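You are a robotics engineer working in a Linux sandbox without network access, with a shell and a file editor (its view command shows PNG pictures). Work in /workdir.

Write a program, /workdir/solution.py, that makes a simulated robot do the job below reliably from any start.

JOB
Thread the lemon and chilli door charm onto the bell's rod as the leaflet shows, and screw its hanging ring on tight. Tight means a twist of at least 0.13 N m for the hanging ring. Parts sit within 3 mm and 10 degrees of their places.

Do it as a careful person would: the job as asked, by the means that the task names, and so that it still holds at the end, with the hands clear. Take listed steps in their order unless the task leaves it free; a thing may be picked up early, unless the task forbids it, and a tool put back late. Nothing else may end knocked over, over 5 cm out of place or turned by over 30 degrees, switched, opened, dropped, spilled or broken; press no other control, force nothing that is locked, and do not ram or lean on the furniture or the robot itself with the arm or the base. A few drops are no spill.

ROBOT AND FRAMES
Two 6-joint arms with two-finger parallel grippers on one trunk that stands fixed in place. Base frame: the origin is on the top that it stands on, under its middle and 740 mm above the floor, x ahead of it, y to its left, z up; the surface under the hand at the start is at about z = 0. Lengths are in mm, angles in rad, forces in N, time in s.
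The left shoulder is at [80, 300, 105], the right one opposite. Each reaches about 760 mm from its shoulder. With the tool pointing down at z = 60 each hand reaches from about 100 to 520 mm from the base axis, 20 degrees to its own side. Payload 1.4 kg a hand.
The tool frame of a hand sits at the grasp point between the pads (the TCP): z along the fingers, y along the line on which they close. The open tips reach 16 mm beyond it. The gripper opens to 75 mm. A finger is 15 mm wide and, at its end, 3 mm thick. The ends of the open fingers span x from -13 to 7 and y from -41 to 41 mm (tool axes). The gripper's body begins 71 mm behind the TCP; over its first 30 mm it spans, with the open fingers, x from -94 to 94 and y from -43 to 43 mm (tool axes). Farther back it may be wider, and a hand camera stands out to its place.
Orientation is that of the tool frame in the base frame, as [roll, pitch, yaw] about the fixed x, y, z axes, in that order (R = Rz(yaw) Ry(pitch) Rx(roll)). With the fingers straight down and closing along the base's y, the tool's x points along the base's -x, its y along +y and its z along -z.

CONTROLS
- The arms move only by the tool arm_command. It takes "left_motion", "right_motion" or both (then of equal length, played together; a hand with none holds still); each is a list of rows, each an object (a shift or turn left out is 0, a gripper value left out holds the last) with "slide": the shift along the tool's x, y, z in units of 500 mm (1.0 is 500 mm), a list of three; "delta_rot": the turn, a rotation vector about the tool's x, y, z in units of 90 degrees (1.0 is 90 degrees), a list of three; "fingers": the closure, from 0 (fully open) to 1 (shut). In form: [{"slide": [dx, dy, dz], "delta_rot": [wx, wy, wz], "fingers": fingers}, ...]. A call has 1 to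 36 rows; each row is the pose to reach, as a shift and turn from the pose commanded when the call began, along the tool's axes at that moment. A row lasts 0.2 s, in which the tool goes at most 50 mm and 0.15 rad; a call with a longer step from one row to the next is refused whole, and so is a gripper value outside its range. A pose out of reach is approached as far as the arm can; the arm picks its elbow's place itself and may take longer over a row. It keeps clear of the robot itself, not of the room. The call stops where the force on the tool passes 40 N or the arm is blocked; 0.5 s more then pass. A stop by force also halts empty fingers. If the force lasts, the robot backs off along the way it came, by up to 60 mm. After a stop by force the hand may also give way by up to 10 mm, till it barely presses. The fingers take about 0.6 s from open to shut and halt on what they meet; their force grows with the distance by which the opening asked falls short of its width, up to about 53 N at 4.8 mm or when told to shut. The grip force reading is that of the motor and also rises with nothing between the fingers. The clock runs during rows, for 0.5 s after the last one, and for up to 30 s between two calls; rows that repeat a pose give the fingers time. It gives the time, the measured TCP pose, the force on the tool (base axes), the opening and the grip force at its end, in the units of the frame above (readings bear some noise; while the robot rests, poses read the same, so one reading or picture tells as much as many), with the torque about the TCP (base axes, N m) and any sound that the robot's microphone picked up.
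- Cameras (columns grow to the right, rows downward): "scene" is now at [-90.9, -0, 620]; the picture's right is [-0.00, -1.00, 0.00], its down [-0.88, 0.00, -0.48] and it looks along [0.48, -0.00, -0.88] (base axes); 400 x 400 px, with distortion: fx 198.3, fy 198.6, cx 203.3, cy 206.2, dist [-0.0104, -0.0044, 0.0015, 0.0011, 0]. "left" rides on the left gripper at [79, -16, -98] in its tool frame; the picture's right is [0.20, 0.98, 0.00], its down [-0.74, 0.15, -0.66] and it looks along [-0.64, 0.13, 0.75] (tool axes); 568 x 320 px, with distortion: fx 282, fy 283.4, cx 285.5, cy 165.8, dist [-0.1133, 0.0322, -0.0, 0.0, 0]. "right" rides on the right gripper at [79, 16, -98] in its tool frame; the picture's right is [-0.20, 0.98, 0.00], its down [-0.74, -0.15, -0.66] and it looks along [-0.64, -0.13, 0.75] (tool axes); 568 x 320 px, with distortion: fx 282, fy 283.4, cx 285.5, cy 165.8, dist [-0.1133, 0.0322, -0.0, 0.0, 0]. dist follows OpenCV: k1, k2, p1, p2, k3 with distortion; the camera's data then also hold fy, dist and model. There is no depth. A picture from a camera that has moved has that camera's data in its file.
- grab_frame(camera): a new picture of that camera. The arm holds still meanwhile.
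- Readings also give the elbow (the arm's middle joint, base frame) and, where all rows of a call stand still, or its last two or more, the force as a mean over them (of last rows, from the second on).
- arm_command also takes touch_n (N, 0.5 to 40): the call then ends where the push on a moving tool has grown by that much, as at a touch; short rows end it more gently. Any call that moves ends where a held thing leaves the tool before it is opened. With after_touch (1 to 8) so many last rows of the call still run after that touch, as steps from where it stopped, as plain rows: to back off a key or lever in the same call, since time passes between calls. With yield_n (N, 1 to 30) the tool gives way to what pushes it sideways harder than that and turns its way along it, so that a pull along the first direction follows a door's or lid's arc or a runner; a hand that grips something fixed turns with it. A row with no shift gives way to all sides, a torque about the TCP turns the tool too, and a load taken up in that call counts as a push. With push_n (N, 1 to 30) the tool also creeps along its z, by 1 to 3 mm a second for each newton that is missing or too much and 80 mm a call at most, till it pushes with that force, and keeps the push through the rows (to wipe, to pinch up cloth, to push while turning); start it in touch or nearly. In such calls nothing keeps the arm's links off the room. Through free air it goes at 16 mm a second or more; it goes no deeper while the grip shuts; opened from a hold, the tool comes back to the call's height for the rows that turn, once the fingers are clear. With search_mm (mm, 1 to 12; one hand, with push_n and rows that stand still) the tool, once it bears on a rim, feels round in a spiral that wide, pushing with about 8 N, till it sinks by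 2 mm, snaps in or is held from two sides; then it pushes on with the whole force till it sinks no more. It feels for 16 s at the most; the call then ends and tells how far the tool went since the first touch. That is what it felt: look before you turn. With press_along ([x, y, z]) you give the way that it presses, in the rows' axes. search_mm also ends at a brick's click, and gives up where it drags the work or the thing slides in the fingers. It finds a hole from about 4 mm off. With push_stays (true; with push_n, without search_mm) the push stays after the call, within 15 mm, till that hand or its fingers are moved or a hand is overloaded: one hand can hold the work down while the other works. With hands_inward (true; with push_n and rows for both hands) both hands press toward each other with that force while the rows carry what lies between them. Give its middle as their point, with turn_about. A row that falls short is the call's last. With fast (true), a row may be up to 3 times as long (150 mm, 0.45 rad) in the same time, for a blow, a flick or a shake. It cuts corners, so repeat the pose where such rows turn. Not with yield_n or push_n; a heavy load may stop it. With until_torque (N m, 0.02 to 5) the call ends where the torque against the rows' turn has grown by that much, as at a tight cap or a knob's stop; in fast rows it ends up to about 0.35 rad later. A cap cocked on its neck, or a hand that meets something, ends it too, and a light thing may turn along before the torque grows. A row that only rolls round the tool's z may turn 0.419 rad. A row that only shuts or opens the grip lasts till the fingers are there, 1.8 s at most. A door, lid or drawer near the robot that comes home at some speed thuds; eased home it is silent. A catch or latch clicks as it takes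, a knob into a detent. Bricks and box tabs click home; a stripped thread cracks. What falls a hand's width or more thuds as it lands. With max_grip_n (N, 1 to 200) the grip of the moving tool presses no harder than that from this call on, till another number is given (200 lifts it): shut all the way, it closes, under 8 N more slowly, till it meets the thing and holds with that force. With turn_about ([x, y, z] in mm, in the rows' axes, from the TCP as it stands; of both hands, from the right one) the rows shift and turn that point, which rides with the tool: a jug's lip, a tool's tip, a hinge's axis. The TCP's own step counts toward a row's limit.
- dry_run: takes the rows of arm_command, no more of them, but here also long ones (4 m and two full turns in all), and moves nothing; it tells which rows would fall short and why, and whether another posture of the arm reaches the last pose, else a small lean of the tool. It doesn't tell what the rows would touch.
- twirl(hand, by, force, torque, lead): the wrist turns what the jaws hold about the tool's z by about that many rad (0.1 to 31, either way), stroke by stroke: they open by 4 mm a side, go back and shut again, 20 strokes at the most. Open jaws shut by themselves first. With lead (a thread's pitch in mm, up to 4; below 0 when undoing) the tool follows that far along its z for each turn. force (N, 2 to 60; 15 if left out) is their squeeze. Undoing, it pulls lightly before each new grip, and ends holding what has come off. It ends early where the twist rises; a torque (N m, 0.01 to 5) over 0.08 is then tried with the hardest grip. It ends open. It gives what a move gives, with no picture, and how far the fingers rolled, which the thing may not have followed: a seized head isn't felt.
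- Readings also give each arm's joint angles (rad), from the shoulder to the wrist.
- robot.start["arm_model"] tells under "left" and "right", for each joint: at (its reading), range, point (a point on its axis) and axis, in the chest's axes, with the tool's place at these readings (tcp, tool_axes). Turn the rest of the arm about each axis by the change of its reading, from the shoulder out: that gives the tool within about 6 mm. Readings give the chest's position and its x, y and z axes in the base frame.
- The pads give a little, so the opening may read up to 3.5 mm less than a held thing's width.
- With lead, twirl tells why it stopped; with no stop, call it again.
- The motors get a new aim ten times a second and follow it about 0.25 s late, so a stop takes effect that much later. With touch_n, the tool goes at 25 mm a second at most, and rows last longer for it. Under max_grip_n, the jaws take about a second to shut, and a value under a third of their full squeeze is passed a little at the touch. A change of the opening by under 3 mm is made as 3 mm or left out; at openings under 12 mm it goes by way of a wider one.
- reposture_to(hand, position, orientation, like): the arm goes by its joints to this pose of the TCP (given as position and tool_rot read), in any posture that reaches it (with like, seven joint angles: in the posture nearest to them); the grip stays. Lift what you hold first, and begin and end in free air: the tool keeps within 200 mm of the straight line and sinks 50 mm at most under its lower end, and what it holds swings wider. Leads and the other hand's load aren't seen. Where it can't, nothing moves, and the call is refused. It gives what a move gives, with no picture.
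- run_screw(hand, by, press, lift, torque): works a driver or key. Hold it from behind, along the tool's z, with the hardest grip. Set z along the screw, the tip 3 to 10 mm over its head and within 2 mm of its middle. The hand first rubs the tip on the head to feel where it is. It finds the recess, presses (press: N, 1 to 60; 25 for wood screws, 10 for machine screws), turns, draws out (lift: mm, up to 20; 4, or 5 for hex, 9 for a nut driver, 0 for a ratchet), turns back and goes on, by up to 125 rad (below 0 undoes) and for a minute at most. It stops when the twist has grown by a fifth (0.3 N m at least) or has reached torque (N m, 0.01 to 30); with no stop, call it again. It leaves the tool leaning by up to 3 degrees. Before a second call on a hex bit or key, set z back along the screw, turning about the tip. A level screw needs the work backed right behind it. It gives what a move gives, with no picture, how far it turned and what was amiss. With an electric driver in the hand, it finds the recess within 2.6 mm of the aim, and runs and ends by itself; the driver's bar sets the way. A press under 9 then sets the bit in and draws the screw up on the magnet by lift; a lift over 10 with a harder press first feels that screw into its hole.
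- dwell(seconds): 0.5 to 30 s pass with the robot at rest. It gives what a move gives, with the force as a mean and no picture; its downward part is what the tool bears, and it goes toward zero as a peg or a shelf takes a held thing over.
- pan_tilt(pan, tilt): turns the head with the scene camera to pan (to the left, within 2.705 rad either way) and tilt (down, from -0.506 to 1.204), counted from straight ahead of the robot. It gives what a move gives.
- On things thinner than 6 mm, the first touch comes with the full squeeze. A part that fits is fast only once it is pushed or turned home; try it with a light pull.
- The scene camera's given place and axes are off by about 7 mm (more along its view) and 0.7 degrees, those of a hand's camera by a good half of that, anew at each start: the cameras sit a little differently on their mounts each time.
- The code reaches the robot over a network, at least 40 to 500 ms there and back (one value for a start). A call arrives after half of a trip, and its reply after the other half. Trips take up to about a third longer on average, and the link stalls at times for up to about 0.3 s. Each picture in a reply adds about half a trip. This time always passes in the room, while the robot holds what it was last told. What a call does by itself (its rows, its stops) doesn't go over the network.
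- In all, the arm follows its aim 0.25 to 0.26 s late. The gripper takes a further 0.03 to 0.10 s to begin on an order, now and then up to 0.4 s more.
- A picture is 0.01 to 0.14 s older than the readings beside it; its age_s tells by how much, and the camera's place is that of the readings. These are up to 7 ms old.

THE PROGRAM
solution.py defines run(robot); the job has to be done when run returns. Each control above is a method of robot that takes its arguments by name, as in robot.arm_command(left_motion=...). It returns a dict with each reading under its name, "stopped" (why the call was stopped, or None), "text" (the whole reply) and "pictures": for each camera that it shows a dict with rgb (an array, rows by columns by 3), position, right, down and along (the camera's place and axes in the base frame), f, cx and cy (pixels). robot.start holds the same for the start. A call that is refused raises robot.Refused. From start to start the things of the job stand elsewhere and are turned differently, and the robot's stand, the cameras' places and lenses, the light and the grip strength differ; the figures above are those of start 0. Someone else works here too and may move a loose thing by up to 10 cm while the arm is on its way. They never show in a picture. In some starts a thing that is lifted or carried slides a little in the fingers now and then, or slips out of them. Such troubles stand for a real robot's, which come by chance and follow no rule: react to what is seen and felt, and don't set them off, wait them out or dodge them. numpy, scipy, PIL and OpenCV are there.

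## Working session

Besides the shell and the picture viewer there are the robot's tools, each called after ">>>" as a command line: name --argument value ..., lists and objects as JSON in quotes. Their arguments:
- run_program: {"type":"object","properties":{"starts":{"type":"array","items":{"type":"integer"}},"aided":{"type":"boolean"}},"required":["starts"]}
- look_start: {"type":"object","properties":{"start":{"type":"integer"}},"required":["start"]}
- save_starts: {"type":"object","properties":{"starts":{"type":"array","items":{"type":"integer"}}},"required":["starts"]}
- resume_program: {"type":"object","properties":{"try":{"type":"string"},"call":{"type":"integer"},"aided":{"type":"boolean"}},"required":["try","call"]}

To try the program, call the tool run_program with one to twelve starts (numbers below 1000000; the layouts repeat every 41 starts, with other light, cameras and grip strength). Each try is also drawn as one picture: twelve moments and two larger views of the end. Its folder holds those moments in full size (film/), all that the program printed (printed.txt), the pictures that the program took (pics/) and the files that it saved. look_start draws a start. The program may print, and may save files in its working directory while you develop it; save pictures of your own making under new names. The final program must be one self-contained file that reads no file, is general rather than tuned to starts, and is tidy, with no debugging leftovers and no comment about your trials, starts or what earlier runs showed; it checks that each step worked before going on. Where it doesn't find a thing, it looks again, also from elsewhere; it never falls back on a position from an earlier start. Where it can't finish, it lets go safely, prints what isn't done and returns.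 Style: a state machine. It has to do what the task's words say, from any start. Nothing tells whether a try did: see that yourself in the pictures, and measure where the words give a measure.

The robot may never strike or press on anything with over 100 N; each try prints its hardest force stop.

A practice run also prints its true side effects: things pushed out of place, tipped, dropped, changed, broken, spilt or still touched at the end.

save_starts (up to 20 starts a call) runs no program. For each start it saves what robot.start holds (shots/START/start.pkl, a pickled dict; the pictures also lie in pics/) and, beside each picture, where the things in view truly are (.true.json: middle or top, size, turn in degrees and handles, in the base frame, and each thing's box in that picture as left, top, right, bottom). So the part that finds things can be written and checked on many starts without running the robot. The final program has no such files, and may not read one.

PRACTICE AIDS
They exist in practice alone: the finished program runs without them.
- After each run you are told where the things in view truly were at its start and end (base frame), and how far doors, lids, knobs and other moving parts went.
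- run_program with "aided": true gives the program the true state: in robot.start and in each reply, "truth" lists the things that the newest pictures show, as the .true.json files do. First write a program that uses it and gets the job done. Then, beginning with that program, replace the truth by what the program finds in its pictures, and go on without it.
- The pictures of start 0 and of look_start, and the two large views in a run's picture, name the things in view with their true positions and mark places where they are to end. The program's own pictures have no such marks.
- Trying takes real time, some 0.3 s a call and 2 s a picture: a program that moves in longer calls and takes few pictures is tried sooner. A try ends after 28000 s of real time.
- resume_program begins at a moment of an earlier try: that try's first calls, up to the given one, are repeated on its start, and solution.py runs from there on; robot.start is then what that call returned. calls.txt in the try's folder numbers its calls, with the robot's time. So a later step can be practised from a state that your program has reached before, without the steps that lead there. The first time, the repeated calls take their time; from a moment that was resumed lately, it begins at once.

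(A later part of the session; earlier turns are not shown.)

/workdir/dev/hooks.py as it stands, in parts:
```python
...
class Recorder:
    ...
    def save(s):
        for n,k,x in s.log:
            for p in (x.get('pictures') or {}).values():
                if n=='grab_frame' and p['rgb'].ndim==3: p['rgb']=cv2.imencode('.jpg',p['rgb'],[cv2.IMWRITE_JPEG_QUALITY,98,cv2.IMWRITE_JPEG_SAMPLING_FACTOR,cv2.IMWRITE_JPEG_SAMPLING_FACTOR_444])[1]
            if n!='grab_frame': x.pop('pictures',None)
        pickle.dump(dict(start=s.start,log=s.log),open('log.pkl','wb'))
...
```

```bash
cd /workdir && cat src/50_room.py; cat mk.sh; cat dev/w2.py dev/t40.py
```

```text
# ------------------------------------------------------------------------------ free space

SAFE_HEIGHT = 55.0                   # with the travel margin, this clears all that lies about
CEILING = 600.0                      # the wall's shelves and the robot's head are above it
TRAVEL_MARGIN = 12.0
ARM_MARGIN = 12.0                    # the robot refuses to bring its arms nearer to each other
TABLE_SPOTS = np.stack(grid(np.arange(-100, 680, 40.0), np.arange(-680, 681, 40.0), [0.0]), axis=1)


def arm_balls(arm, q, width=None, carried=None, as_read=False):
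    """Balls (n, m, 4) that fill an arm and its hand in the postures q (n, 6).

    Opening and load are the present ones, unless a width and carried balls are given.
    """
    links = arm.links(q) if as_read else arm.true_links(q)
    if width is None and arm.load is not None:
        carried = moved_balls(arm.grasp, arm.load.kind.balls)
    hand = hand_balls(arm.side, arm.width if width is None else width)
    if carried is not None:
        hand = np.vstack([hand, carried])
    p = arm.point
    limbs = [(1, balls_along(0.7 * p[1] + 0.3 * p[2], p[2], 44, 5)),
             (2, balls_along(p[2], p[3], 40, 7)), (3, balls_along(p[3], p[4], 43, 3)),
             (4, balls_along(p[4], arm.wrist, 37, 2)[1:])]
    return np.concatenate([moved_balls(links[:, j], balls) for j, balls in limbs]
                          + [moved_balls(links[:, 5] @ arm.flange, hand)], axis=1)


def corner_gap(a, b):
    """Distance from a square corner, given the distances beyond its two faces."""
    return np.hypot(np.maximum(a, 0), np.maximum(b, 0)) + np.minimum(np.maximum(a, b), 0)


def slab_gap(T, half, top, points, rounding=0.0):
    """Distance of points from a slab that lies on the table."""
    x, y, z = np.moveaxis(mapped(inverse(T), points), -1, 0)
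    aside = corner_gap(np.abs(x) - half[0] + rounding, np.abs(y) - half[1] + rounding)
    return corner_gap(aside - rounding, z - top)


def ball_gap(balls, others):
    """The least gap between each set of balls (n, m, 4) and the other balls (k, 4)."""
    gaps = np.full(len(balls), 999.0)
    for i, own in enumerate(balls):
        low, high = own[:, :3].min(axis=0) - 110, own[:, :3].max(axis=0) + 110
        near = others[np.all((others[:, :3] > low) & (others[:, :3] < high), axis=1)]
        if len(near):
            gaps[i] = np.min(cdist(own[:, :3], near[:, :3]) - own[:, 3:] - near[:, 3])
    return gaps


def sight_gap(eyes, point, balls):
    """How far the lines of sight from the eyes to a point keep from the balls."""
    offsets = balls[:, :3] - point
    along = np.maximum(unit(eyes - point) @ offsets.T, 0)
    return np.min(np.sqrt(np.abs(dot(offsets, offsets) - along ** 2)) - balls[:, 3], axis=-1)


class Room:
    """Where the things stand, and how far a posture keeps from them."""

    def __init__(self, arms):
        self.arms = arms
        self.block = self.rod = self.board = self.tray = self.leaflet = None
        self.loose = []               # parts that lie about
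        self.threaded = []            # parts on the rod, from the bottom up
        self.seen = np.zeros(len(TABLE_SPOTS), bool)
        self.caution = 0.0            # more room round the robot itself, after it refused a move

    def other(self, arm):
        return self.arms[arm is self.arms[0]]

    def forget(self, part):
        """Drop a part from the list; the table round it has to be looked at anew."""
        self.loose = [other for other in self.loose if other is not part]
        self.seen &= norm(TABLE_SPOTS - place(part.pose)) > 160

    def on_table(self, points, margin=0):
        offset = mapped(inverse(self.block), points) - TABLE_MIDDLE
        return np.all(np.abs(offset[..., :2]) < TABLE_HALF - margin, axis=-1)

    def wall_gap(self, points):
        """Distance from the walls that may stand behind the table and at its ends."""
        x, y, _ = np.moveaxis(mapped(inverse(self.block), points) - TABLE_MIDDLE, -1, 0)
        return np.minimum(TABLE_HALF[0] - np.abs(x), TABLE_HALF[1] - y)

    def leaflet_gap(self, points):
        x, y, z = np.moveaxis(mapped(inverse(self.leaflet), points), -1, 0)
        face = z * np.sin(LEAFLET_LEAN) - (y - LEAFLET_FOOT) * np.cos(LEAFLET_LEAN)
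        return np.maximum.reduce([face, np.abs(x) - LEAFLET_SIZE[0] / 2, z - 265])

    def floor(self, point):
        """The height of what lies under a point."""
        tops = [(self.block, BLOCK_HALF, BLOCK_TOP), (self.board, BOARD_HALF, BOARD_TOP),
                (self.tray, TRAY_HALF, TRAY_FLOOR)]
        return max([0.0] + [top for T, half, top in tops
                            if T is not None and slab_gap(T, half, 999, point) < 0])

    def depth_of(self, part):
        """How deep a part seems to reach into what it lies on."""
        return max(self.floor(ball[:3]) + ball[3] - ball[2] for ball in part.balls())

    def gap(self, balls, floor=0.0, skip=()):
        """The least gap between each set of balls and the things, but for those to skip."""
        points = balls[..., :3]
        x, y, z = np.moveaxis(points, -1, 0)
        mast = np.hypot(x + 15, y) - 50
        gaps = [z - floor, CEILING - z, self.wall_gap(points) - 20, x + 200, mast,
                self.leaflet_gap(points) - 6, slab_gap(self.block, BLOCK_HALF, BLOCK_TOP, points)]
        others = [moved_balls(self.block, BELL_BALLS)]
        for arm in self.arms:
            gaps += [slab_gap(arm.foot, FOOT_HALF, FOOT_TOP, points),
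                     slab_gap(arm.foot, [COLUMN_RADIUS] * 2, COLUMN_TOP, points, 30)]
        if self.board is not None:
            gaps.append(slab_gap(self.board, BOARD_HALF, BOARD_TOP, points))
            others.append(moved_balls(self.board, PEG_BALLS))
        if self.tray is not None:
            hollow = np.minimum(-slab_gap(self.tray, TRAY_HALF - 7, 999, points), z - TRAY_FLOOR)
            gaps.append(np.maximum(slab_gap(self.tray, TRAY_HALF, TRAY_RIM, points, 10), hollow))
        if "rod" not in skip:
            others.append(moved_balls(self.rod, ROD_BALLS))
        others += [part.balls() for part in self.loose + self.threaded if part not in skip]
        solid = (np.minimum.reduce(gaps) - balls[..., 3]).min(axis=-1)
        return np.minimum(solid, ball_gap(balls, np.vstack(others)))

    def robot_gap(self, arm, balls, other_q):
        """How far an arm keeps from itself and from the other one in any of its postures.

        The robot refuses moves by its readings, so the balls are to be those as read.
        """
        other = self.other(arm)
        own, others = (balls_along(*each.point[:2], 59, 2) for each in (arm, other))
        others = np.vstack([others, *arm_balls(other, np.atleast_2d(other_q), as_read=True)])
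        upper_arm = norm(balls[:, 15:, None, :3] - balls[:, None, :4, :3]) - balls[:, 15:, 3:] - 40
        foot = slab_gap(arm.foot, FOOT_HALF, COLUMN_TOP, balls[:, 12:, :3]) - balls[:, 12:, 3] - 5
        gaps = [ball_gap(balls[:, 12:], own), upper_arm.min(axis=(1, 2)), foot.min(axis=1),
                ball_gap(balls, others) - ARM_MARGIN]
        return np.minimum.reduce(gaps) - self.caution

    def clearance(self, arm, q, other_q=None):
        """How far the arm keeps from everything when it travels through the postures q."""
        other_q = self.other(arm).q if other_q is None else other_q
        gap = np.minimum(self.gap(arm_balls(arm, q), SAFE_HEIGHT),
                         self.robot_gap(arm, arm_balls(arm, q, as_read=True), other_q))
        return np.where(arm.leeway(q) > 0.015, gap, -999)

    def spare(self, arm, q, width, skip, carried=None, slack=0.0):
        """The room to spare in close work, beyond a margin that grows away from the fingertips.

        Slack narrows the margin; at 1 the fingertips may brush things, and from 1.3 on it only
        lets the hand nearer to the robot itself.  The other arm is taken to be parked.
        """
        balls, read = arm_balls(arm, q, width, carried), arm_balls(arm, q, width, as_read=True)
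        tips = mapped(arm.tool(q), 12 * Z)[:, None]
        margin = np.clip(0.06 * (norm(balls[..., :3] - tips) - width / 2), 0.4, 10)
        brush = min(slack, 1.3)
        balls[..., 3] += margin - brush * (0.4 * margin + 2)
        return np.minimum(self.gap(balls, -brush, skip),
                          self.robot_gap(arm, read, self.other(arm).parked) - 9 + 6 * slack)

    def choose_parking(self):
        """Give each arm a posture out to its side, clear of the walls."""
        for arm in self.arms:
            outward = np.arange(50, 121, 10) * DEG * arm.side
            spots = place(arm.foot) + turned(rot(Z, outward), [250, 0, 170])
            q = arm.solve(pose(tool_axes(outward, 25 * DEG), spots))
            arm.parked = q[np.argmax(np.minimum(self.gap(arm_balls(arm, q)[:, 4:]), 40))]

    def move_block(self, T):
        """Note that the block stands at T, with all that is on it."""
        motion = T @ inverse(self.block)
        self.block, self.rod = T, motion @ self.rod
        for part in self.threaded:
            part.pose = motion @ part.pose

    def on_rod(self, height, yaw):
        """Poses on the rod; the yaw counts from the block's x axis."""
        return pose(axes(self.block) @ rot(Z, yaw), mapped(self.rod, np.multiply.outer(height, Z)))

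    def yaw_of(self, T):
        return wrap(heading(T[:3, 0]) - heading(self.block[:3, 0]))

    def open_spots(self, part, radius, unseen=False):
        """Points on the table that were seen empty, with that much room round them."""
        spots = TABLE_SPOTS[(self.seen | unseen) & self.on_table(TABLE_SPOTS, 140)]
        balls = np.c_[spots + 3 * Z, np.full(len(spots), radius)][:, None]
        return spots[self.gap(balls, -999, [part]) > 0]

    def route(self, arm, start, goal, rng):
        """Postures between which straight joint moves lead freely from start to goal."""
        ends = np.array([start, goal])
        needs = np.minimum(self.clearance(arm, ends) - 1.5, TRAVEL_MARGIN)

        def is_free(a, b):
            way = joint_line(arm, a, b, 12, 0.07)[::-1]
            from_ends = (np.abs(way[:, None] - ends) * JOINT_LEVER).sum(axis=-1)
            need = np.minimum(TRAVEL_MARGIN, (needs + 0.1 * from_ends).min(axis=1))
            return all(np.all(self.clearance(arm, way[k::4]) > need[k::4])
                       for k in range(min(4, len(way))))

        way = [start, goal] if is_free(start, goal) else way_round(start, goal, is_free, rng)
        if way is None:
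            raise Setback(f"no free way for the {arm.name} arm")
        kept = [0]
        while kept[-1] < len(way) - 1:
            kept.append(next(k for k in reversed(range(len(way)))
                             if k == kept[-1] + 1 or is_free(way[kept[-1]], way[k])))
        return np.array(way)[kept]


JOINT_LEVER = np.array([400, 400, 300, 220, 180, 120])       # mm of travel for a rad, roughly


def way_round(start, goal, is_free, rng):
    """Grow a tree of free moves from either end till they meet.  Returns the postures, or None."""
    def nearest(tree, q):
        return tree[np.argmin(norm((np.array([path[-1] for path in tree]) - q) * JOINT_LEVER))]

    trees = [[start]], [[goal]]
    for spread, order in zip(np.linspace(0.3, 1.2, 3000), itertools.cycle((1, -1))):
        own, other = trees[::order]
        target = start + rng.uniform(0, 1, 6) * (goal - start) + rng.normal(0, spread, 6)
        path = nearest(own, target)
        q = path[-1] + unit((target - path[-1]) * JOINT_LEVER) * rng.uniform(30, 200) / JOINT_LEVER
        if is_free(path[-1], q):
            own.append([*path, q])
            rest = nearest(other, q)
            if is_free(q, rest[-1]):
                return (own[-1] + rest[::-1])[::order]
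    return None


def step_count(A, B, mm, rad):
    step = step_between(A, B)
    return int(max(norm(step[:3]) / mm, norm(step[3:]) / rad)) + 1


def straight_line(A, B, mm, rad):
    """Poses from A (left out) to B in steps no longer than given."""
    count = step_count(A, B, mm, rad)
    return nudged(A, np.arange(1, count + 1)[:, None] / count * step_between(A, B))


def joint_line(arm, a, b, mm, rad):
    """Postures from a (left out) to b, in steps of the tool no longer than about those given."""
    rough = arm.reading(np.linspace(a, b, 9))
    steps = step_between(rough[:-1], rough[1:])
    count = int(8 * max(norm(steps[:, :3]).max() / mm, norm(steps[:, 3:]).max() / rad)) + 1
    return np.linspace(a, b, count + 1)[1:]
#!/bin/sh
# dev build; optional argument: the RESUME tuple
cd /workdir; { echo "RESUME=${1:-None}"; tail -n +2 dev/j.py; } > dev/jr.py; python build.py jr; python -c "import solution"
from d import *
class Rb:
    def __init__(s,st): s.start=st
def restore(run,tag):
    d=pickle.load(open(f'/workdir/runs/{run}/state_{tag}.pkl','rb')); rig=Rig(Rb(d['start'])); K={k.name:k for k in KINDS}; P=lambda p:Part(K[p[0]],p[1],p[2])
    vars(rig.room).update(d['room']); rig.room.loose=[P(p) for p in d['loose']]; rig.room.threaded=[P(p) for p in d['threaded']]
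    for a,s in zip(rig.arms,d['arms']): a.set_calibration(s.pop('cal')); l=s.pop('load'); a.load=l and P(l); vars(a).update(s)
    if hasattr(rig.room,'choose_parking'): rig.room.choose_parking()
    return rig
def at(run,call):
    import re
    tags=sorted(int(re.findall(r'state_(\d+)',f)[0]) for f in glob.glob(f'/workdir/runs/{run}/state_*')); rig=restore(run,max(t for t in tags if t<=call)); L=load(run)
    x=[x for n,k,x in L['log'][:call] if n=='arm_command'][-1]
    for a in rig.arms: a.note(x)
    return rig,L
if __name__=='__main__':
  for run,call,i in [('036_start208',53,0),('036_start208',410,0),('036_start223',315,1),('036_start208',429,0),('036_start208',439,0),('036_start208',478,0)]:
    rig,L=at(run,call); a=rig.arms[i]; room=rig.room
    B=arm_balls(a,a.q[None],as_read=True); T=arm_balls(a,a.q[None])
    print(run,call,'robot gap',room.robot_gap(a,B,room.other(a).q),'cam',(B[0,-1,:3]-a.point[0]*[1,1,0]).round(),'wall',(mapped(inverse(room.block),T[0,:,:3])[:,1]+T[0,:,3]).max().round())
    foot=pose(p=a.point[0]*[1,1,0]); print('   foot',[(slab_gap(foot,np.array(h),t,B[0,:,:3])-B[0,:,3])[5:].min().round() for h,t in [([38,102],22),([42,48],70),([38,102],67)]],'mast',(np.hypot(B[0,:,0]+15,B[0,:,1])-50-B[0,:,3]).min().round())
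from w2 import *
import time
for tag,si in((45,0),(256,2)):
    rig=restore('048_start331',tag); room=rig.room; P=Planner(room,STEPS[si]); part=[p for p in room.loose if p.kind is STEPS[si].kind][-1]
    for i in range(6):
        t=time.time(); m,r=P.pick_for_rod(part); how='direct'
        if not(r and r.cost<3 and len(P.failures_at(part))%4<2): m,r=P.picks_for_table(part,0)[0]; how='detour'
        print(i,how,round(m,1),r.arm.name,azt(r.way[-1]),round(time.time()-t,1)); P.failures.append(r)
```

```bash
cd /workdir && ls runs/053_start425 runs/053_start425/film; ls runs/053_start425/pics | grep png | wc -l; grep -vn dry_run runs/053_start425/calls.txt | tail -60 | cut -c1-220; cat dev/j.py
```

```text
runs/053_start425:
calls.txt
film
film.png
pics
printed.txt
solution.py

runs/053_start425/film:
00_0s.png
01_46s.png
02_94s.png
03_164s.png
04_260s.png
05_407s.png
06_638s.png
07_791s.png
08_985s.png
09_1213s.png
10_1502s.png
11_1848s.png
175
824:824 1501.8 s arm_command
825:825 1502.1 s grab_frame
826:826 1506.0 s arm_command
827:827 1506.2 s grab_frame
828:828 1511.8 s arm_command
829:829 1512.0 s grab_frame
860:860 1542.3 s arm_command
861:861 1542.6 s grab_frame
862:862 1547.7 s arm_command
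863:863 1552.4 s arm_command
864:864 1552.7 s grab_frame
899:899 1580.0 s arm_command
900:900 1580.2 s grab_frame
901:901 1584.9 s arm_command
902:902 1589.1 s arm_command
903:903 1589.3 s grab_frame
913:913 1605.0 s arm_command
914:914 1612.2 s arm_command
915:915 1618.5 s arm_command
916:916 1619.5 s arm_command
917:917 1619.7 s grab_frame
918:918 1625.1 s arm_command
919:919 1628.2 s arm_command
920:920 1634.1 s arm_command
921:921 1639.4 s arm_command
922:922 1644.4 s arm_command
923:923 1644.6 s grab_frame
924:924 1648.9 s arm_command
925:925 1649.1 s grab_frame
926:926 1653.1 s arm_command
927:927 1653.3 s grab_frame
928:928 1657.4 s arm_command
929:929 1657.6 s grab_frame
930:930 1662.3 s arm_command
931:931 1666.7 s arm_command
932:932 1666.9 s grab_frame
968:968 1694.3 s arm_command
969:969 1694.5 s grab_frame
970:970 1699.8 s arm_command
971:971 1704.5 s arm_command
972:972 1704.8 s grab_frame
1015:1015 1734.6 s arm_command
1016:1016 1738.6 s arm_command
1017:1017 1738.8 s grab_frame
1018:1018 1743.1 s arm_command
1019:1019 1743.4 s grab_frame
1053:1053 1771.9 s arm_command
1054:1054 1772.2 s grab_frame
1055:1055 1775.7 s arm_command
1056:1056 1780.7 s arm_command
1057:1057 1781.0 s grab_frame
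1058:1058 1785.5 s arm_command
1059:1059 1785.7 s grab_frame
1060:1060 1791.1 s arm_command
1061:1061 1791.3 s grab_frame
1084:1084 1817.0 s arm_command
1085:1085 1817.3 s grab_frame
1086:1086 1823.2 s arm_command
1087:1087 1823.5 s grab_frame
1108:1108 1847.6 s arm_command
RESUME=None   # (try, tag, call)
import os
def _log(job,name):
    f=getattr(Job,name)
    def g(s):
        R=s.rig.robot; t,c=R.t,time.process_time()
        try: r=f(s)
        except Setback as e:
            if name=='find': snapshot(s.rig,len(R.log)+R.base,dict(state='FIND',arm=s.reach and s.reach.arm.name,**{k:getattr(s,k) for k in('count','facing','tight','last_seen')}))
            print(f'{R.t:5.0f} #{len(R.log)+R.base} {name} FAILED',*[f'{a.name[0]} w{a.width} F{a.force} q{a.q}' for a in s.rig.arms if s.rig.stop and a.name in s.rig.stop],{k:v for k,v in R.reply.items() if 'sound' in k or 'heard' in k} or ''); raise
        room=s.room; x=''
        if name=='calibrate': x=f'{place(room.block)} '+' '.join(str((a.calibration[:6]/DEG).round(1)) for a in room.arms)+f' board {room.board is not None and place(room.board).round()} tray {room.tray is not None and place(room.tray).round()} leaf {place(room.leaflet).round()}'
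        if name=='find': q=s.reach; x=f'{versus(R,s.part.kind,s.part.pose)} {s.part.score:.2f} {q.arm.name} {azt(q.way[-1])} w{q.width:.0f}+{q.opening-q.width:.0f}'
        if name in('check_grasp','pass_over'): a=s.reach.arm; x=f'w {a.width} {versus(R,s.part.kind,a.tool()@a.grasp)}'
        if name=='line_up' and r is State.THREAD: x=f'{azt(s.reach.arm.tool())} depth {s.descent.depth:.0f}'
        if name=='check': p=room.threaded[-1]; x=f'{versus(R,p.kind,p.pose)} {p.score:.2f} z {p.pose[2,3]:.1f} yaw {room.yaw_of(p.pose)/DEG:.1f} {R.ths("bell rod")}'
        print(f'{R.t:5.0f} #{len(R.log)+R.base} {name} [{R.t-t:.0f}s cpu {time.process_time()-c:.0f}] {x}')
        if name in('calibrate','check','run_down','tighten','lay_down','find'):
            tag=len(R.log)+R.base; snapshot(s.rig,tag,dict(state='FIND' if name=='find' else r.name,arm=s.reach and s.reach.arm.name,**{k:getattr(s,k) for k in('count','facing','tight','last_seen')}))
        return r
    setattr(Job,name,g)
for _s in State:
    if _s is not State.DONE: _log(Job,_s.name.lower())
def _ring(s,r):
    R=s.rig.robot; t=(R.th('hanging ring') or [None])[0]; C=sorted(R.th('resin chilli'),key=lambda t:-t['centre'][2]); B=(R.th('bell rod') or [None])[0]
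    print(f'   ring {s.ring.pose[2,3]-6.5:.1f} gap {s.gap_below():.1f} yaw {heading(s.ring.pose[:3,0])/DEG:.0f} xy {place(s.ring.pose)[:2].round(1)} chilli {heading(s.chilli.pose[:3,0])/DEG:.0f} turn {r and round(r/DEG)} {SC[-2:]}',*(['|',t['foot_top_z'][0],t['yaw'],t['tilt'],[int(c['yaw']) for c in C],B and B['yaw']] if t else []))
watch(Screwing,'sight',_ring)
watch(Screwing,'stroke',lambda s,r,*a:print(f'   = stroke {np.round(a,2)} twist {r and round(r[0],2)} w {WID}',WID.clear() or ''))
WID=[]; watch(Screwing,'sweep',lambda s,r,*a:WID.extend(([] if WID else [f'az{(s.azimuth-s.middle)/DEG:.0f}'])+[s.arm.width]))
def _stack(s,r,*a):
    R=s.rig.robot; C=sorted(R.th('resin chilli'),key=lambda t:t['centre'][2]); b=heading(s.room.block[:3,0])/DEG
    print('   stack',[round(wrap(s.room.yaw_of(p.pose)-st.yaw)/DEG) for st,p in r or []],SC[-5:],'true',[round(wrap((c['yaw']+2-b)*DEG-st.yaw)/DEG) for c,st in zip([c for c in C if c['centre'][2]>120],STEPS[2:7])],R.ths('hanging ring'))
watch(Scout,'inspect_chillies',_stack)
watch(Hands,'nudge',lambda s,r,arm,way:print('   nudge',arm.name,azt(way[3]),mapped(way[3],12*Z).round()))
_fr=find_on_rod
def find_on_rod(views,room,kind,heights,yaws):
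    p=_fr(views,room,kind,heights,yaws)
    if len(heights)>1 or p is None or p.score<.42: sheet([draw(view,[(kind.shapes,p.pose)] if p else [],mapped(room.rod,heights[0]*Z),62,280) for view in views],f'{kind.name[:5]} {p and round(p.score,2)}')
    SC.append(p and round(float(p.score),2))
    return p
SC=[]
_bf=best_fit
def best_fit(kind,guesses,views,*a):
    p=_bf(kind,guesses,views,*a)
    if len(views)>1 and (kind is RING or p.score<.75 or p.roll()): sheet([draw(v,[(kind.shapes,p.pose)],p.balls()[:,:3].mean(0),55 if kind in CHILLIES else 40,280) for v in views[-2:]],f'insp {p.score:.2f}')
    return p
@recorded
def run(robot):
    if not RESUME: job=Job(robot); job.rig.first=robot.start; exec(open('/workdir/dev/x.py').read() if os.path.exists('/workdir/dev/x.py') else '',dict(globals(),job=job)); return job.run()
    rig=restore(robot,f'/workdir/runs/{RESUME[0]}/state_{RESUME[1]}.pkl',RESUME[2]); job=Job(robot); job.rig=rig; job.room=rig.room; job.scout=Scout(rig); job.hands=Hands(rig,job.scout)
    d=dict(rig.extra or {}); d.update(RESUME[3] if len(RESUME)>3 else {}); first=State[d.pop('state')]; a=d.pop('arm'); job.reach=a and Reach(rig.arms[a=='right'],None,None,None,None); vars(job).update(d)
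    if first in(State.TIGHTEN,State.SQUARE_UP): job.screwing=Screwing(rig); rig.withdraw(job.screwing.arm); job.screwing.sight()
    job.survey=lambda:first
    if os.path.exists('/workdir/dev/x.py'): exec(open('/workdir/dev/x.py').read(),dict(globals(),job=job))
    job.run()
```

```bash
cd /workdir && cat src/60_rig.py; sed -n 1,135p src/20_arm.py
```

```text
# ------------------------------------------------------------------------------ moving and looking

# A fading shake at the end of a move frees the joints from their friction.
SETTLING = np.array([(1 - k / 10) * np.array([np.cos(2.1 * k), np.sin(2.1 * k),
                                              np.cos(1.6 * k + 1)]) for k in range(1, 11)])
GRIP_N = 25


def rows_to(arm, poses, **more):
    """The rows of a command that leads through read poses."""
    steps = inverse(arm.aim) @ poses
    return [{"slide": list(shift / 500), "delta_rot": list(turn / (np.pi / 2)), **more}
            for shift, turn in zip(place(steps), rotvec(axes(steps)))]


def closure(width):
    return float(np.clip(1 - width / FULL_OPENING, 0, 1))


class Rig:
    """The robot's controls, in terms of true poses and free paths."""

    def __init__(self, robot):
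        self.robot = robot
        self.arms = [Arm("left", robot.start), Arm("right", robot.start)]
        self.room = Room(self.arms)
        self.gains = {name: white_balance(picture)
                      for name, picture in robot.start["pictures"].items()}
        self.rng = np.random.default_rng(0)
        self.stop = None              # why the last call ended early

    def command(self, arm, rows, **options):
        """One call for one arm.  Returns whether it ran to its end."""
        try:
            reply = self.robot.arm_command(**{arm.name + "_motion": rows}, **options)
        except self.robot.Refused as refusal:
            raise Setback(f"a move was refused: {refusal}") from refusal
        for each in self.arms:
            each.note(reply)
        short = [key for key in reply if "out of reach" in key]
        self.stop = reply["stopped"] or (short[0] if short else None)
        if self.stop:
            arm.aim = arm.read
        if "would meet" in reply["text"]:
            self.room.caution = min(self.room.caution + 6, 18)
        return not self.stop

    def play(self, arm, q, shake=0.0, **options):
        """Go through the postures q, a row for each; shake is the settling's size in mm."""
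        poses = arm.reading(np.atleast_2d(q))
        if np.any(shake):
            poses = np.concatenate([poses, shifted(poses[-1], shake * SETTLING)])
        for part in np.array_split(poses, len(poses) // 31 + 1):
            if not self.command(arm, rows_to(arm, part), **options):
                return False
            arm.aim = part[-1]
        if np.min(shake) >= 1:
            arm.aim = nudged(arm.aim, 0.5 * step_between(arm.aim, arm.read))
        return True

    def permits(self, reach):
        """Ask the robot whether the hand may go a way, and a little nearer to its arm's base."""
        arm, goal = reach.arm, reach.way[-1]
        inward = unit((arm.point[0] - place(goal)) * [1, 1, 0])
        q = arm.solve(np.array([*reach.way, shifted(goal, 2 * inward)]))
        poses = arm.reading(np.vstack([np.linspace(arm.q, q[0], 8)[1:-1], q]))
        rows = rows_to(arm, poses, fingers=closure(reach.opening))
        try:
            reply = self.robot.dry_run(**{arm.name + "_motion": rows})
        except self.robot.Refused:
            return False
        short = reply.get(f"{arm.name} hand would fall short", "").split("(")[0]
        return all(int(row) <= len(rows) - len(q) for row in re.findall(r"\d+", short))

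    def aimed_at(self, arm):
        """The true pose that the last command stands for."""
        return arm.tool(arm.angles(arm.aim))

    def glide(self, arm, *goals, mm=12.0, rad=0.06, shake=0.0, **options):
        """Move the tool in straight lines.  Returns whether it got to the last goal."""
        corners = [self.aimed_at(arm), *goals]
        q = arm.solve(np.concatenate([straight_line(a, b, mm, rad)
                                      for a, b in zip(corners, corners[1:])]))
        if arm.leeway(q).min() < -0.02:
            raise Setback(f"a straight move is out of the {arm.name} arm's reach")
        return self.play(arm, q, shake, **options)

    def withdraw(self, arm):
        """Take a hand out of close quarters, by the way that was noted when it went in."""
        way, arm.way_out, before = arm.way_out, [], arm.read
        if way and not self.glide(arm, *way, mm=8):
            if len(way) > 1 or arm.load or norm(place(arm.read - before)) > 2:
                arm.way_out = way[-1:]
            raise Setback(f"the {arm.name} arm was stopped: {self.stop}")

    def travel(self, arm, goal, shake=1.5):
        """Go to a posture along a free path."""
        self.withdraw(arm)
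        nodes = self.room.route(arm, arm.angles(arm.aim), goal, self.rng)
        way = np.vstack([joint_line(arm, a, b, 28, 0.1) for a, b in zip(nodes, nodes[1:])])
        if not self.play(arm, way, shake):
            passed = np.vstack([nodes[0], way])[:np.argmin(norm(way - arm.q)) + 1]
            arm.way_out = list(arm.tool(passed[:-4:-1]))
            raise Setback(f"the {arm.name} arm was stopped: {self.stop}")

    def set_opening(self, arm, width):
        self.command(arm, [{"fingers": closure(width)}])

    def grip(self, arm, force=GRIP_N):
        self.command(arm, [{"fingers": 1.0}], max_grip_n=force)

    def park(self, arm):
        """Put the arm out to its side, clear of the other arm and of the scene camera's view."""
        if np.abs(arm.parked - arm.q).max() > 0.05:
            self.travel(arm, arm.parked, shake=0)

    def look(self, arm):
        picture = self.robot.grab_frame(camera=arm.name)["pictures"][arm.name]
        view = View(picture, arm.tool() @ arm.lens, self.gains[arm.name])
        hand = [mapped(arm.tool(), piece) for piece in hand_pieces(arm.width)]
        view.hidden = view.cover(hand, 3)
        return view

    def look_from_head(self):
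        picture = self.robot.grab_frame(camera="scene")["pictures"]["scene"]
        return View(picture, camera_pose(picture), self.gains["scene"])

    def turn_head(self, pan, tilt):
        self.robot.pan_tilt(pan=pan, tilt=tilt)

    def viewpoints(self, arm, target, distances, tilts, below=(10, 22), aside=12, count=600):
        """Random postures in which the hand's camera sees a point beyond the fingertips.

        The ranges give its distance, the tool's tilt, and how many degrees the point lies below
        the camera's axis and to its side.
        """
        uniform = self.rng.uniform
        azimuth = heading(target - arm.point[0]) + uniform(-1.9, 1.9, count)
        R = tool_axes(azimuth, uniform(*tilts, count) * DEG)
        sight = unit(np.c_[np.tan(uniform(-aside, aside, count) * DEG),
                           -np.tan(uniform(*below, count) * DEG), np.ones(count)])
        in_tool = mapped(arm.lens, sight * uniform(*distances, (count, 1)))
        q = arm.solve(pose(R, target - turned(R, in_tool)))
        return q[arm.leeway(q) > 0.05]

    def would_show(self, arm, q, points):
        """Whether the points would show beside the open fingers, in each of the postures q."""
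        view = View(self.robot.start["pictures"][arm.name], arm.lens, self.gains[arm.name])
        view.hidden = view.cover(hand_pieces(FULL_OPENING), 14)
        return view.shows(view.pixels(mapped(inverse(arm.tool(q)), points)), 14)

    def first_free(self, arm, q, merit, other_q=None):
        """Of the postures q, the best that keeps clear; the other arm may be given postures."""
        for group in np.array_split(q[np.argsort(-merit)], len(q) // 20 + 1):
            if len(group):
                free = self.room.clearance(arm, group, other_q) > TRAVEL_MARGIN + 3
                if free.any():
                    return group[np.argmax(free)]
        return None
# ------------------------------------------------------------------------------ arm model

JOINTS = [0, 1, 3, 4, 5, 6]          # the third of the seven joint readings is a dummy
FULL_OPENING = 75.0
FOOT_HALF, FOOT_TOP = np.array([38.0, 102.0]), 8.0     # of the plate on which an arm stands
COLUMN_RADIUS, COLUMN_TOP = 36.0, 67.0                 # of the column on that plate


class Arm:
    """Kinematics of one arm, as the motors read it and as it truly stands.

    Joint angles q are always the motors' readings.  The calibration holds the joints' zero
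    errors (6), the camera's mounting error (6) and the tool's error in the home posture (3).
    """

    HOME = np.array([0.007, 0.45, 1.3, 1.41, 1.566, 0.005])
    SPREAD = np.r_[np.array([0.6, 0.4, 0.4, 3.0, 1.5, 3.5]) * DEG,
                   [3.5] * 3, [0.4 * DEG] * 3, [1.5] * 3]
    SAG_PER_NM = np.array([0, 0.025, 0.015, 0.2, 0.1, 0.2]) * DEG
    PLAY = np.array([0, 0.05, 0.1, 0.2, 0.17, 0.1]) * DEG
    STIFFNESS = np.array([80.0, 80, 80, 10, 10, 10])             # N m for a rad of lag
    LINK_KG = np.array([0, 1.3, 1.0, 0.45, 0.4, 0.6])

    def __init__(self, name, start):
        self.name, self.side = name, 1 if name == "left" else -1
        model, chest = start["arm_model"][name], np.array(start["chest position"])
        self.zero = np.array(model["at"])[JOINTS]
        self.limits = np.array(model["range"])[JOINTS]
        self.point = np.array(model["point"])[JOINTS] + chest
        self.axis = unit(np.array(model["axis"])[JOINTS])
        self.flange = pose_from_axes(model["tool_axes"], model["tcp"] + chest)
        p = self.point
        stretched = self.zero[2] - angle_about(self.axis[1], p[2] - p[1], p[3] - p[2])
        self.limits[2, 0] = stretched + 0.15           # keeps off the elbow's singularity
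        self.limits[4] += [0.2, -0.2]                  # and off the wrist's
        self.wrist = p[4] + self.axis[4] * dot(p[5] - p[4], self.axis[4])
        self.mass_at = np.array([p[0], (p[1] + p[2]) / 2, (p[2] + p[3]) / 2, (p[3] + p[4]) / 2,
                                 p[5], mapped(self.flange, [-35, 0, -90])])
        self.note(start)
        self.mount = inverse(self.read) @ camera_pose(start["pictures"][name])
        self.aim = self.read                           # the pose last commanded
        self.set_calibration(np.zeros(15))
        self.foot = pose(p=p[0] * [1, 1, 0])
        self.parked = self.q                           # where it waits while the other arm works
        self.load = None                               # the part in the fingers
        self.grasp = None                              # its pose in the tool frame
        self.held_width = None                         # the opening as it read when it was gripped
        self.way_out = []                              # poses that lead out of close quarters

    def note(self, reply):
        R = Rotation.from_euler("xyz", reply[self.name + "_tool_rot"]).as_matrix()
        self.read = pose(R, reply[self.name + "_position"])
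        self.q = self.angles(self.read)
        self.width = reply[self.name + "_width"]
        self.force = np.array(reply[self.name + "_wrist_force"])
        self.torque = np.array(reply[self.name + "_wrist_torque"])

    def links(self, q):
        """The motion of each link from the model's posture to q."""
        motions = about(self.point, rot(self.axis, q - self.zero))
        for j in range(1, 6):
            motions[..., j, :, :] = motions[..., j - 1, :, :] @ motions[..., j, :, :]
        return motions

    def reading(self, q):
        return self.links(q)[..., 5, :, :] @ self.flange

    def angles(self, T):
        """The joint angles for a read pose; out of reach, the elbow's is beyond its limit."""
        p, a, n = self.point, self.axis, self.axis[1]
        G = T @ inverse(self.flange)
        wrist = mapped(G, self.wrist) - p[0]
        d1 = angle_about(a[0], self.wrist - p[0], wrist)
        R, wrist = rot(a[0], -d1) @ axes(G), p[0] + turned(rot(a[0], -d1), wrist)
        last = turned(R, a[5])
        pitch = angle_about(n, np.cross(n, a[5]), np.cross(n, last))
        d5 = angle_about(a[4], a[5], turned(rot(n, -pitch), last))
        d6 = angle_about(a[5], n, turned(rot(a[4], -d5) @ rot(n, -pitch) @ R, n))
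        span = wrist + turned(rot(n, pitch), p[3] - self.wrist) - p[1]
        upper, fore = p[2] - p[1], p[3] - p[2]
        cos = (dot(span, span) - upper @ upper - fore @ fore) / (2 * norm(upper) * norm(fore))
        d3 = np.arccos(np.clip(cos, -1, 1)) - angle_about(n, upper, fore)
        d2 = angle_about(n, upper + turned(rot(n, d3), fore), span)
        return wrap(self.zero + np.stack([d1, d2, d3, pitch - d2 - d3, d5, d6], axis=-1))

    def leeway(self, q):
        """The least angle between a joint and its limit, as it reads and as it truly stands.

        The wrist also keeps off the first axis.
        """
        limbs = np.diff([*self.point[:4], self.wrist], axis=0)
        pitch = np.cumsum((q - self.zero)[..., :4] * [0, 1, 1, 1], axis=-1)
        outward = np.cos(pitch) @ limbs[:, 0] + np.sin(pitch) @ limbs[:, 2]
        low, high = self.limits.T - [np.minimum(self.offset, 0), np.maximum(self.offset, 0)]
        return np.minimum(np.minimum(q - low, high - q).min(axis=-1), (outward - 25) / 150)

    def sag(self, q):
        """How far the joints give under the arm's own weight, unseen by the motors."""
        links = self.links(q)
        R, t = axes(links), place(links)
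        weight = -9.81e-3 * self.LINK_KG[:, None] * Z
        beyond = np.triu(np.ones((6, 6)))
        moment = beyond @ np.cross(turned(R, self.mass_at) + t, weight)
        moment -= np.cross(turned(R, self.point) + t, beyond @ weight)
        torque = dot(turned(R, self.axis), moment)
        return self.SAG_PER_NM * torque + self.PLAY * np.tanh(torque / 0.15)

    def set_calibration(self, values):
        self.calibration, self.offset = values, values[:6]
        drift = place(self.reading(self.HOME + self.offset) - self.reading(self.HOME))
        self.base = pose(p=values[12:] - drift)
        self.lens = self.mount @ pose(rot(values[9:12]), values[6:9])

    def true_links(self, q):
        return self.base @ self.links(q + self.offset + self.sag(q))

    def tool(self, q=None):
        """The true pose of the tool."""
        return self.true_links(self.q if q is None else q)[..., 5, :, :] @ self.flange

    def solve(self, T):
        """The readings at which the tool truly stands at T."""
        q = self.angles(inverse(self.base) @ T) - self.offset
        return q - self.sag(q)

    def pushing(self, q, point, force):
        """The command under which the soft arm, held at q, exerts a force at a point."""
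        links = self.true_links(q)
        lever = point - turned(axes(links), self.point) - place(links)
        torque = dot(turned(axes(links), self.axis), np.cross(lever, force[..., None, :])) / 1000
        return q + torque / self.STIFFNESS


def camera_pose(picture):
    return pose_from_axes([picture[k] for k in ("right", "down", "along")], picture["position"])
```

```bash
cd /workdir && cmp solution.py runs/053_start425/solution.py && echo same; ls runs/053_start425/pics | grep png | tail -100 | tr '\n' ' '; sed -n 440,520p runs/053_start425/calls.txt | cut -c1-160 | grep -v dry_run | head -60
```

```text
same
228_right.png 232_right.png 233_left.png 235_right.png 236_left.png 238_right.png 239_left.png 248_right.png 250_right.png 253_right.png 258_left.png 264_left.png 266_left.png 270_left.png 271_right.png 273_left.png 274_right.png 282_left.png 285_right.png 288_right.png 293_right.png 298_right.png 300_right.png 306_right.png 309_right.png 312_right.png 317_right.png 321_right.png 325_right.png 326_left.png 328_right.png 329_left.png 337_right.png 339_right.png 341_right.png 345_right.png 349_right.png 352_right.png 358_right.png 361_right.png 365_right.png 370_right.png 374_right.png 378_right.png 379_left.png 381_right.png 382_left.png 389_right.png 394_left.png 396_left.png 398_left.png 426_left.png 430_left.png 457_left.png 459_left.png 494_left.png 496_left.png 528_left.png 530_left.png 560_left.png 562_left.png 591_left.png 594_left.png 596_left.png 599_left.png 601_left.png 603_left.png 637_left.png 639_left.png 673_left.png 676_left.png 705_left.png 707_left.png 743_left.png 746_left.png 779_left.png 782_left.png 808_right.png 814_left.png 816_left.png 818_left.png 820_left.png 822_left.png 825_left.png 860_left.png 863_left.png 880_right.png 887_left.png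 889_left.png 891_left.png 923_left.png 926_left.png 962_left.png 966_left.png 980_right.png 986_left.png 988_left.png 990_left.png 992_left.png 995_left.png 440 1047.9 s arm_command
441 1048.1 s grab_frame
472 1072.4 s arm_command
473 1072.7 s grab_frame
474 1079.8 s arm_command
475 1080.0 s grab_frame
503 1103.4 s arm_command
504 1103.6 s grab_frame
505 1110.1 s arm_command
506 1110.3 s grab_frame
```

>>> look_start --start 425

```text
t: 0.0
left_position: [397.7, 297.0, 114.1]
left_tool_rot: [-3.138, -0.021, -3.141]
left_wrist_force: [0.6, -0.5, -1.0]
left_wrist_torque: [-0.01, 0.01, -0.01]
left_width: 75.1
left_gripper_force: 0.0
left_joint angles: [0.007, 0.45, 0.0, 1.319, 1.393, 1.566, 0.007]
left_elbow: [195.0, 299.1, 343.3]
right_position: [397.6, -297.1, 120.8]
right_tool_rot: [3.14, -0.03, 3.14]
right_wrist_force: [0.4, -0.3, 0.1]
right_wrist_torque: [-0.02, 0.0, 0.0]
right_width: 75.1
right_gripper_force: 0.1
right_joint angles: [0.007, 0.459, 0.0, 1.279, 1.431, 1.569, 0.009]
right_elbow: [196.9, -299.0, 342.1]
chest position: [-0.0, -0.0, 105.0]
chest axes: [[1.0, 0.0, 0.0], [0.0, 1.0, 0.0], [0.0, 0.0, 1.0]]
head pan, tilt: [0.157, 0.866]
pictures: runs/054_start425/pics/000_scene.png, runs/054_start425/pics/000_right.png, runs/054_start425/pics/000_left.png
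```

View /workdir/runs/054_start425/pics/000_scene.png

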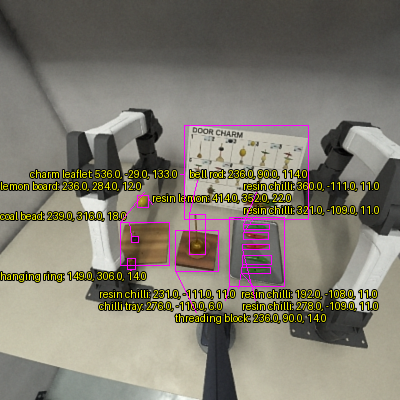

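```bash
cd /workdir && python -c "
from PIL import Image
fs=['396_left','398_left','782_left','808_right','816_left','880_right','980_right','995_left']
W=Image.new('RGB',(568*2,320*4))
for i,f in enumerate(fs): W.paste(Image.open(f'runs/053_start425/pics/{f}.png').convert('RGB'),(568*(i%2),320*(i//2)))
W.save('dev/v425.png')"
```

```text
(no output)
```

View /workdir/dev/v425.png

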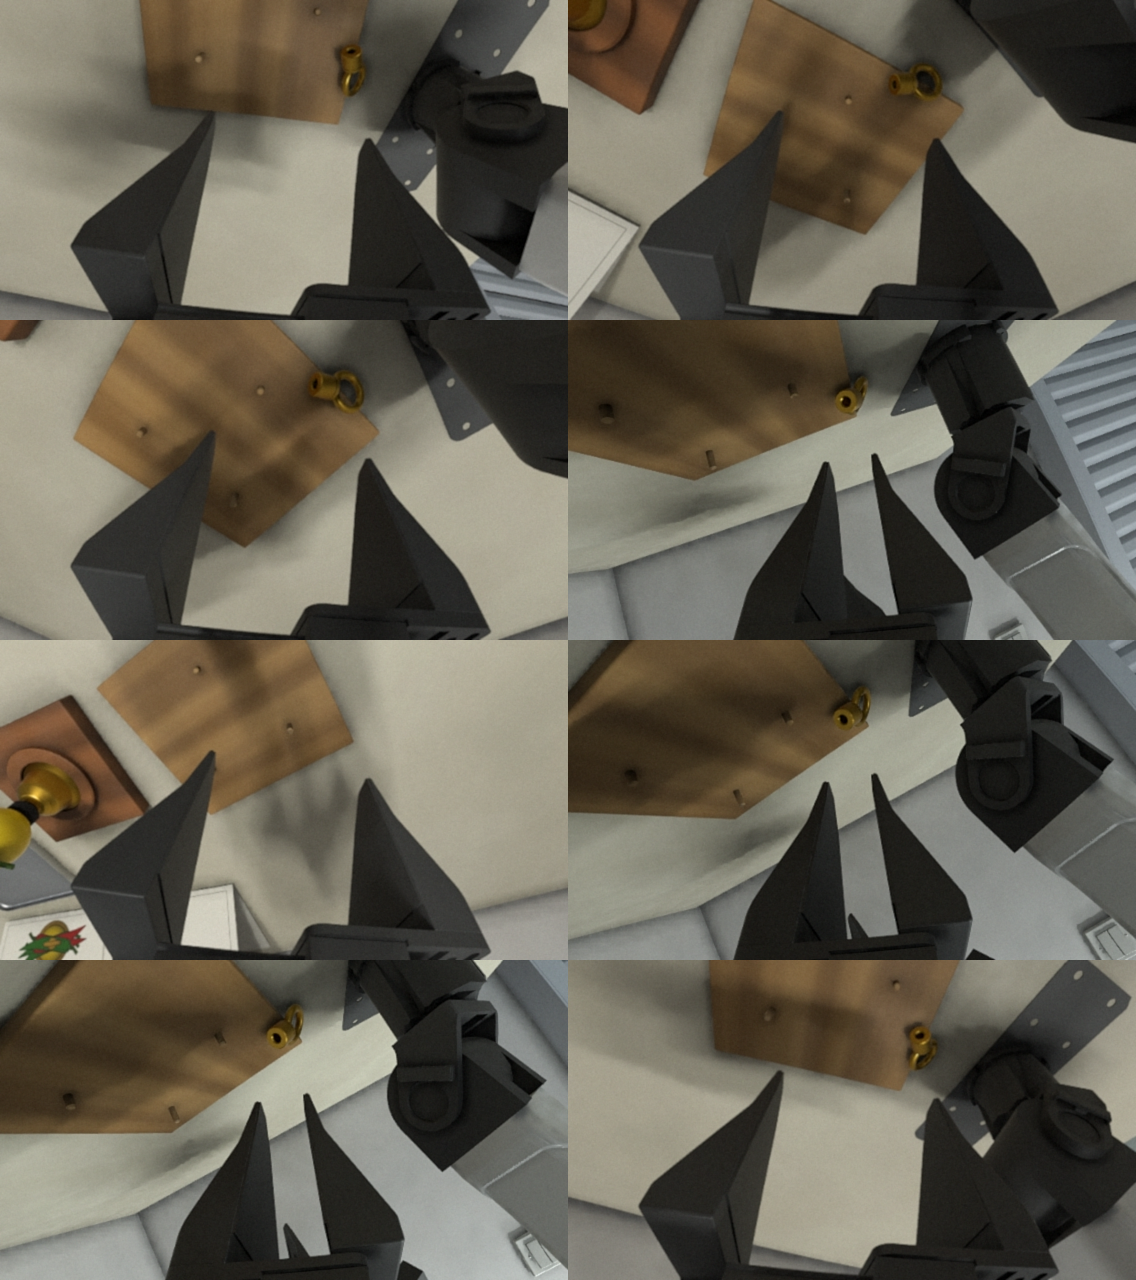

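```bash
cd /workdir && cp solution.py solution_final12.py && ls dev/x.py 2>/dev/null; ./mk.sh && wc -l solution.py; cat dev/d.py | head -80
```

```text
2973 solution.py
from S import *
import S,pickle,time,json,glob
from lib import show,load,th,ths
np.set_printoptions(precision=2,suppress=True,linewidth=170)
def start(k): return pickle.load(open(f'/workdir/shots/{k}/start.pkl','rb'))
def truth(k):
    T={}
    for f in glob.glob(f'/workdir/shots/{k}/pics/*.true.json'):
        for t in json.load(open(f))['things']: T[(t['name'],tuple(t['centre']))]=t
    return {'truth':list(T.values())}
def draw(view,items,at=None,r=None,px=400,cam=None,gam=.8):
    """items: (shapes,T); crop round a world point"""
    old=view.pose
    if cam is not None: view.pose=cam
    im=(255*np.clip(view.image*.6,0,1)**gam).astype(np.uint8)
    im[view.hidden>0]=im[view.hidden>0]*[1,.8,1]
    if at is None: o=np.zeros(2);k=px/400*1.0; im=cv2.resize(im,None,fx=k,fy=k,interpolation=cv2.INTER_CUBIC)
    else:
        c=view.pixels(np.array(at,float)); rr=r*view.scale(np.array(at,float)); k=px/(2*rr); o=c-rr
        im=cv2.warpAffine(im,np.array([[k,0,(.5-o[0])*k-.5],[0,k,(.5-o[1])*k-.5]]),(px,px),flags=cv2.INTER_CUBIC)
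    for shapes,T in items:
        for sh in shapes:
            p,u,n=view.outline(sh,T)
            if not len(p): continue
            m,c=view.edges(u,n,sh.colour,2)
            for a,cc,mm in zip((u-o+.5)*k-.5,c,m): cv2.circle(im,tuple(int(v) for v in np.rint(a*4)),3,(0,255,255) if cc>.25 and abs(mm)<1.2 else (255,0,255),-1,cv2.LINE_AA,2)
    view.pose=old
    return im
def fitshape(make,x0,sd,sets,iters=(6,5,4,3,3,2,2,2),say=True):
    """make(x)->shapes; sets: list of (body,views). joint fit of the shape by numeric differences"""
    x0=np.array(x0,float); x=x0.copy(); sd=np.broadcast_to(sd,x.shape)*1.
    for reach in iters:
        shapes=make(x); D=[[ (b.corners-a.corners)/1e-3 for a,b in zip(shapes,make(x+1e-3*e))] for e in np.eye(len(x))]
        H=np.diag(sd**-2); g=-(x-x0)/sd**2; res=[]
        for body,views in sets:
            body.shapes=shapes; cams=fit([body],views,(reach,reach)); n=len(x)+6+6*len(views)
            A=np.zeros((n,n));b=np.zeros(n); pr=np.r_[np.zeros(len(x)),body.spread**-2,np.concatenate([v.spread**-2 for v in views])]
            aw=np.r_[np.zeros(len(x)),step_between(body.guess,body.pose),np.concatenate([step_between(v.pose,c) for v,c in zip(views,cams)])]
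            for k,(v,c) in enumerate(zip(views,cams)):
                old=v.pose; v.pose=c
                for si,sh in enumerate(shapes):
                    p,u,nn=v.outline(sh,body.pose)
                    if not len(p): continue
                    m,cl=v.edges(u,nn,sh.colour,reach); pull=v.pull(p,nn); C=mapped(body.pose,sh.corners); fl=v.flat(C)
                    hs=[pc[cv2.convexHull((fl[pc]*v.focal).astype(np.float32),returnPoints=False)[:,0]] for pc in sh.pieces]
                    a=np.concatenate(hs);bb=np.concatenate([np.roll(h,-1) for h in hs]); e=C[bb]-C[a]
                    t=np.clip(dot(p[:,None]-C[a],e)/(dot(e,e)+1e-12),0,1); j=norm(C[a]+t[...,None]*e-p[:,None]).argmin(1); t=t[np.arange(len(p)),j][:,None]
                    r=np.zeros((len(p),n))
                    for i in range(len(x)): r[:,i]=dot((D[i][si][a[j]]*(1-t)+D[i][si][bb[j]]*t)@axes(body.pose).T,pull)
                    r[:,len(x):len(x)+6]=np.c_[pull,np.cross(p-place(body.pose),pull)]; r[:,len(x)+6+6*k:len(x)+12+6*k]=-np.c_[pull,np.cross(p-place(c),pull)]
                    w=cl/(1+(m/(.5*reach))**2)**2; A+=(r.T*w)@r; b+=r.T@(w*m); res+=list(m[cl>.3])
                v.pose=old
            A+=np.diag(pr); b-=pr*aw; m=len(x); K=np.linalg.solve(A[m:,m:],np.c_[A[m:,:m],b[m:]])
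            H+=A[:m,:m]-A[:m,m:]@K[:,:m]; g+=b[:m]-A[:m,m:]@K[:,m]
        x+=np.linalg.solve(H,g)
    if say: print('x',x,'\nsd',np.sqrt(np.diag(np.linalg.inv(H))),'medres',np.median(np.abs(res)).round(2),'support',np.mean([b.support for b,_ in sets]).round(2))
    return x
def shots(run):
    """[(camera, picture, readings)] of a recorded run"""
    L=load(run); r=L['start']; out=[]
    for i,(n,k,x) in enumerate(L['log']):
        if n=='grab_frame': out.append((k['camera'],x['pictures'][k['camera']],r,i+1,x.get('truth')))
        elif 'left_position' in x: r=x
    return L['start'],out
class Replay:
    class Refused(Exception): pass
    def __init__(s,run,strict=True):
        L=load(run); s.start=L['start']; s.log=L['log']; s.i=0; s.strict=strict; s.last=s.start.get('truth')
    def __getattr__(s,n):
        def g(**k):
            if s.i>=len(s.log): raise SystemExit('end of log')
            a,b,r=s.log[s.i]; s.i+=1
            if a!=n: raise SystemExit(f'diverged at {s.i}: {n} vs {a}')
            if r.get('truth'): s.last=r['truth']
            return r
        return g
def calibrated(run):
    """rig with calibration from the stored sightings, and its hand views"""
    data=[d for d in pickle.load(open('/workdir/dev/sight.pkl','rb')) if d[0]==run]; rig=Rig(Replay(run)); st,sh=shots(run)
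    p=[p for c,p,*_ in sh if c=='scene'][-1]; find_furniture(View(p,camera_pose(p),rig.gains['scene']),rig.room,rig.rng)
```

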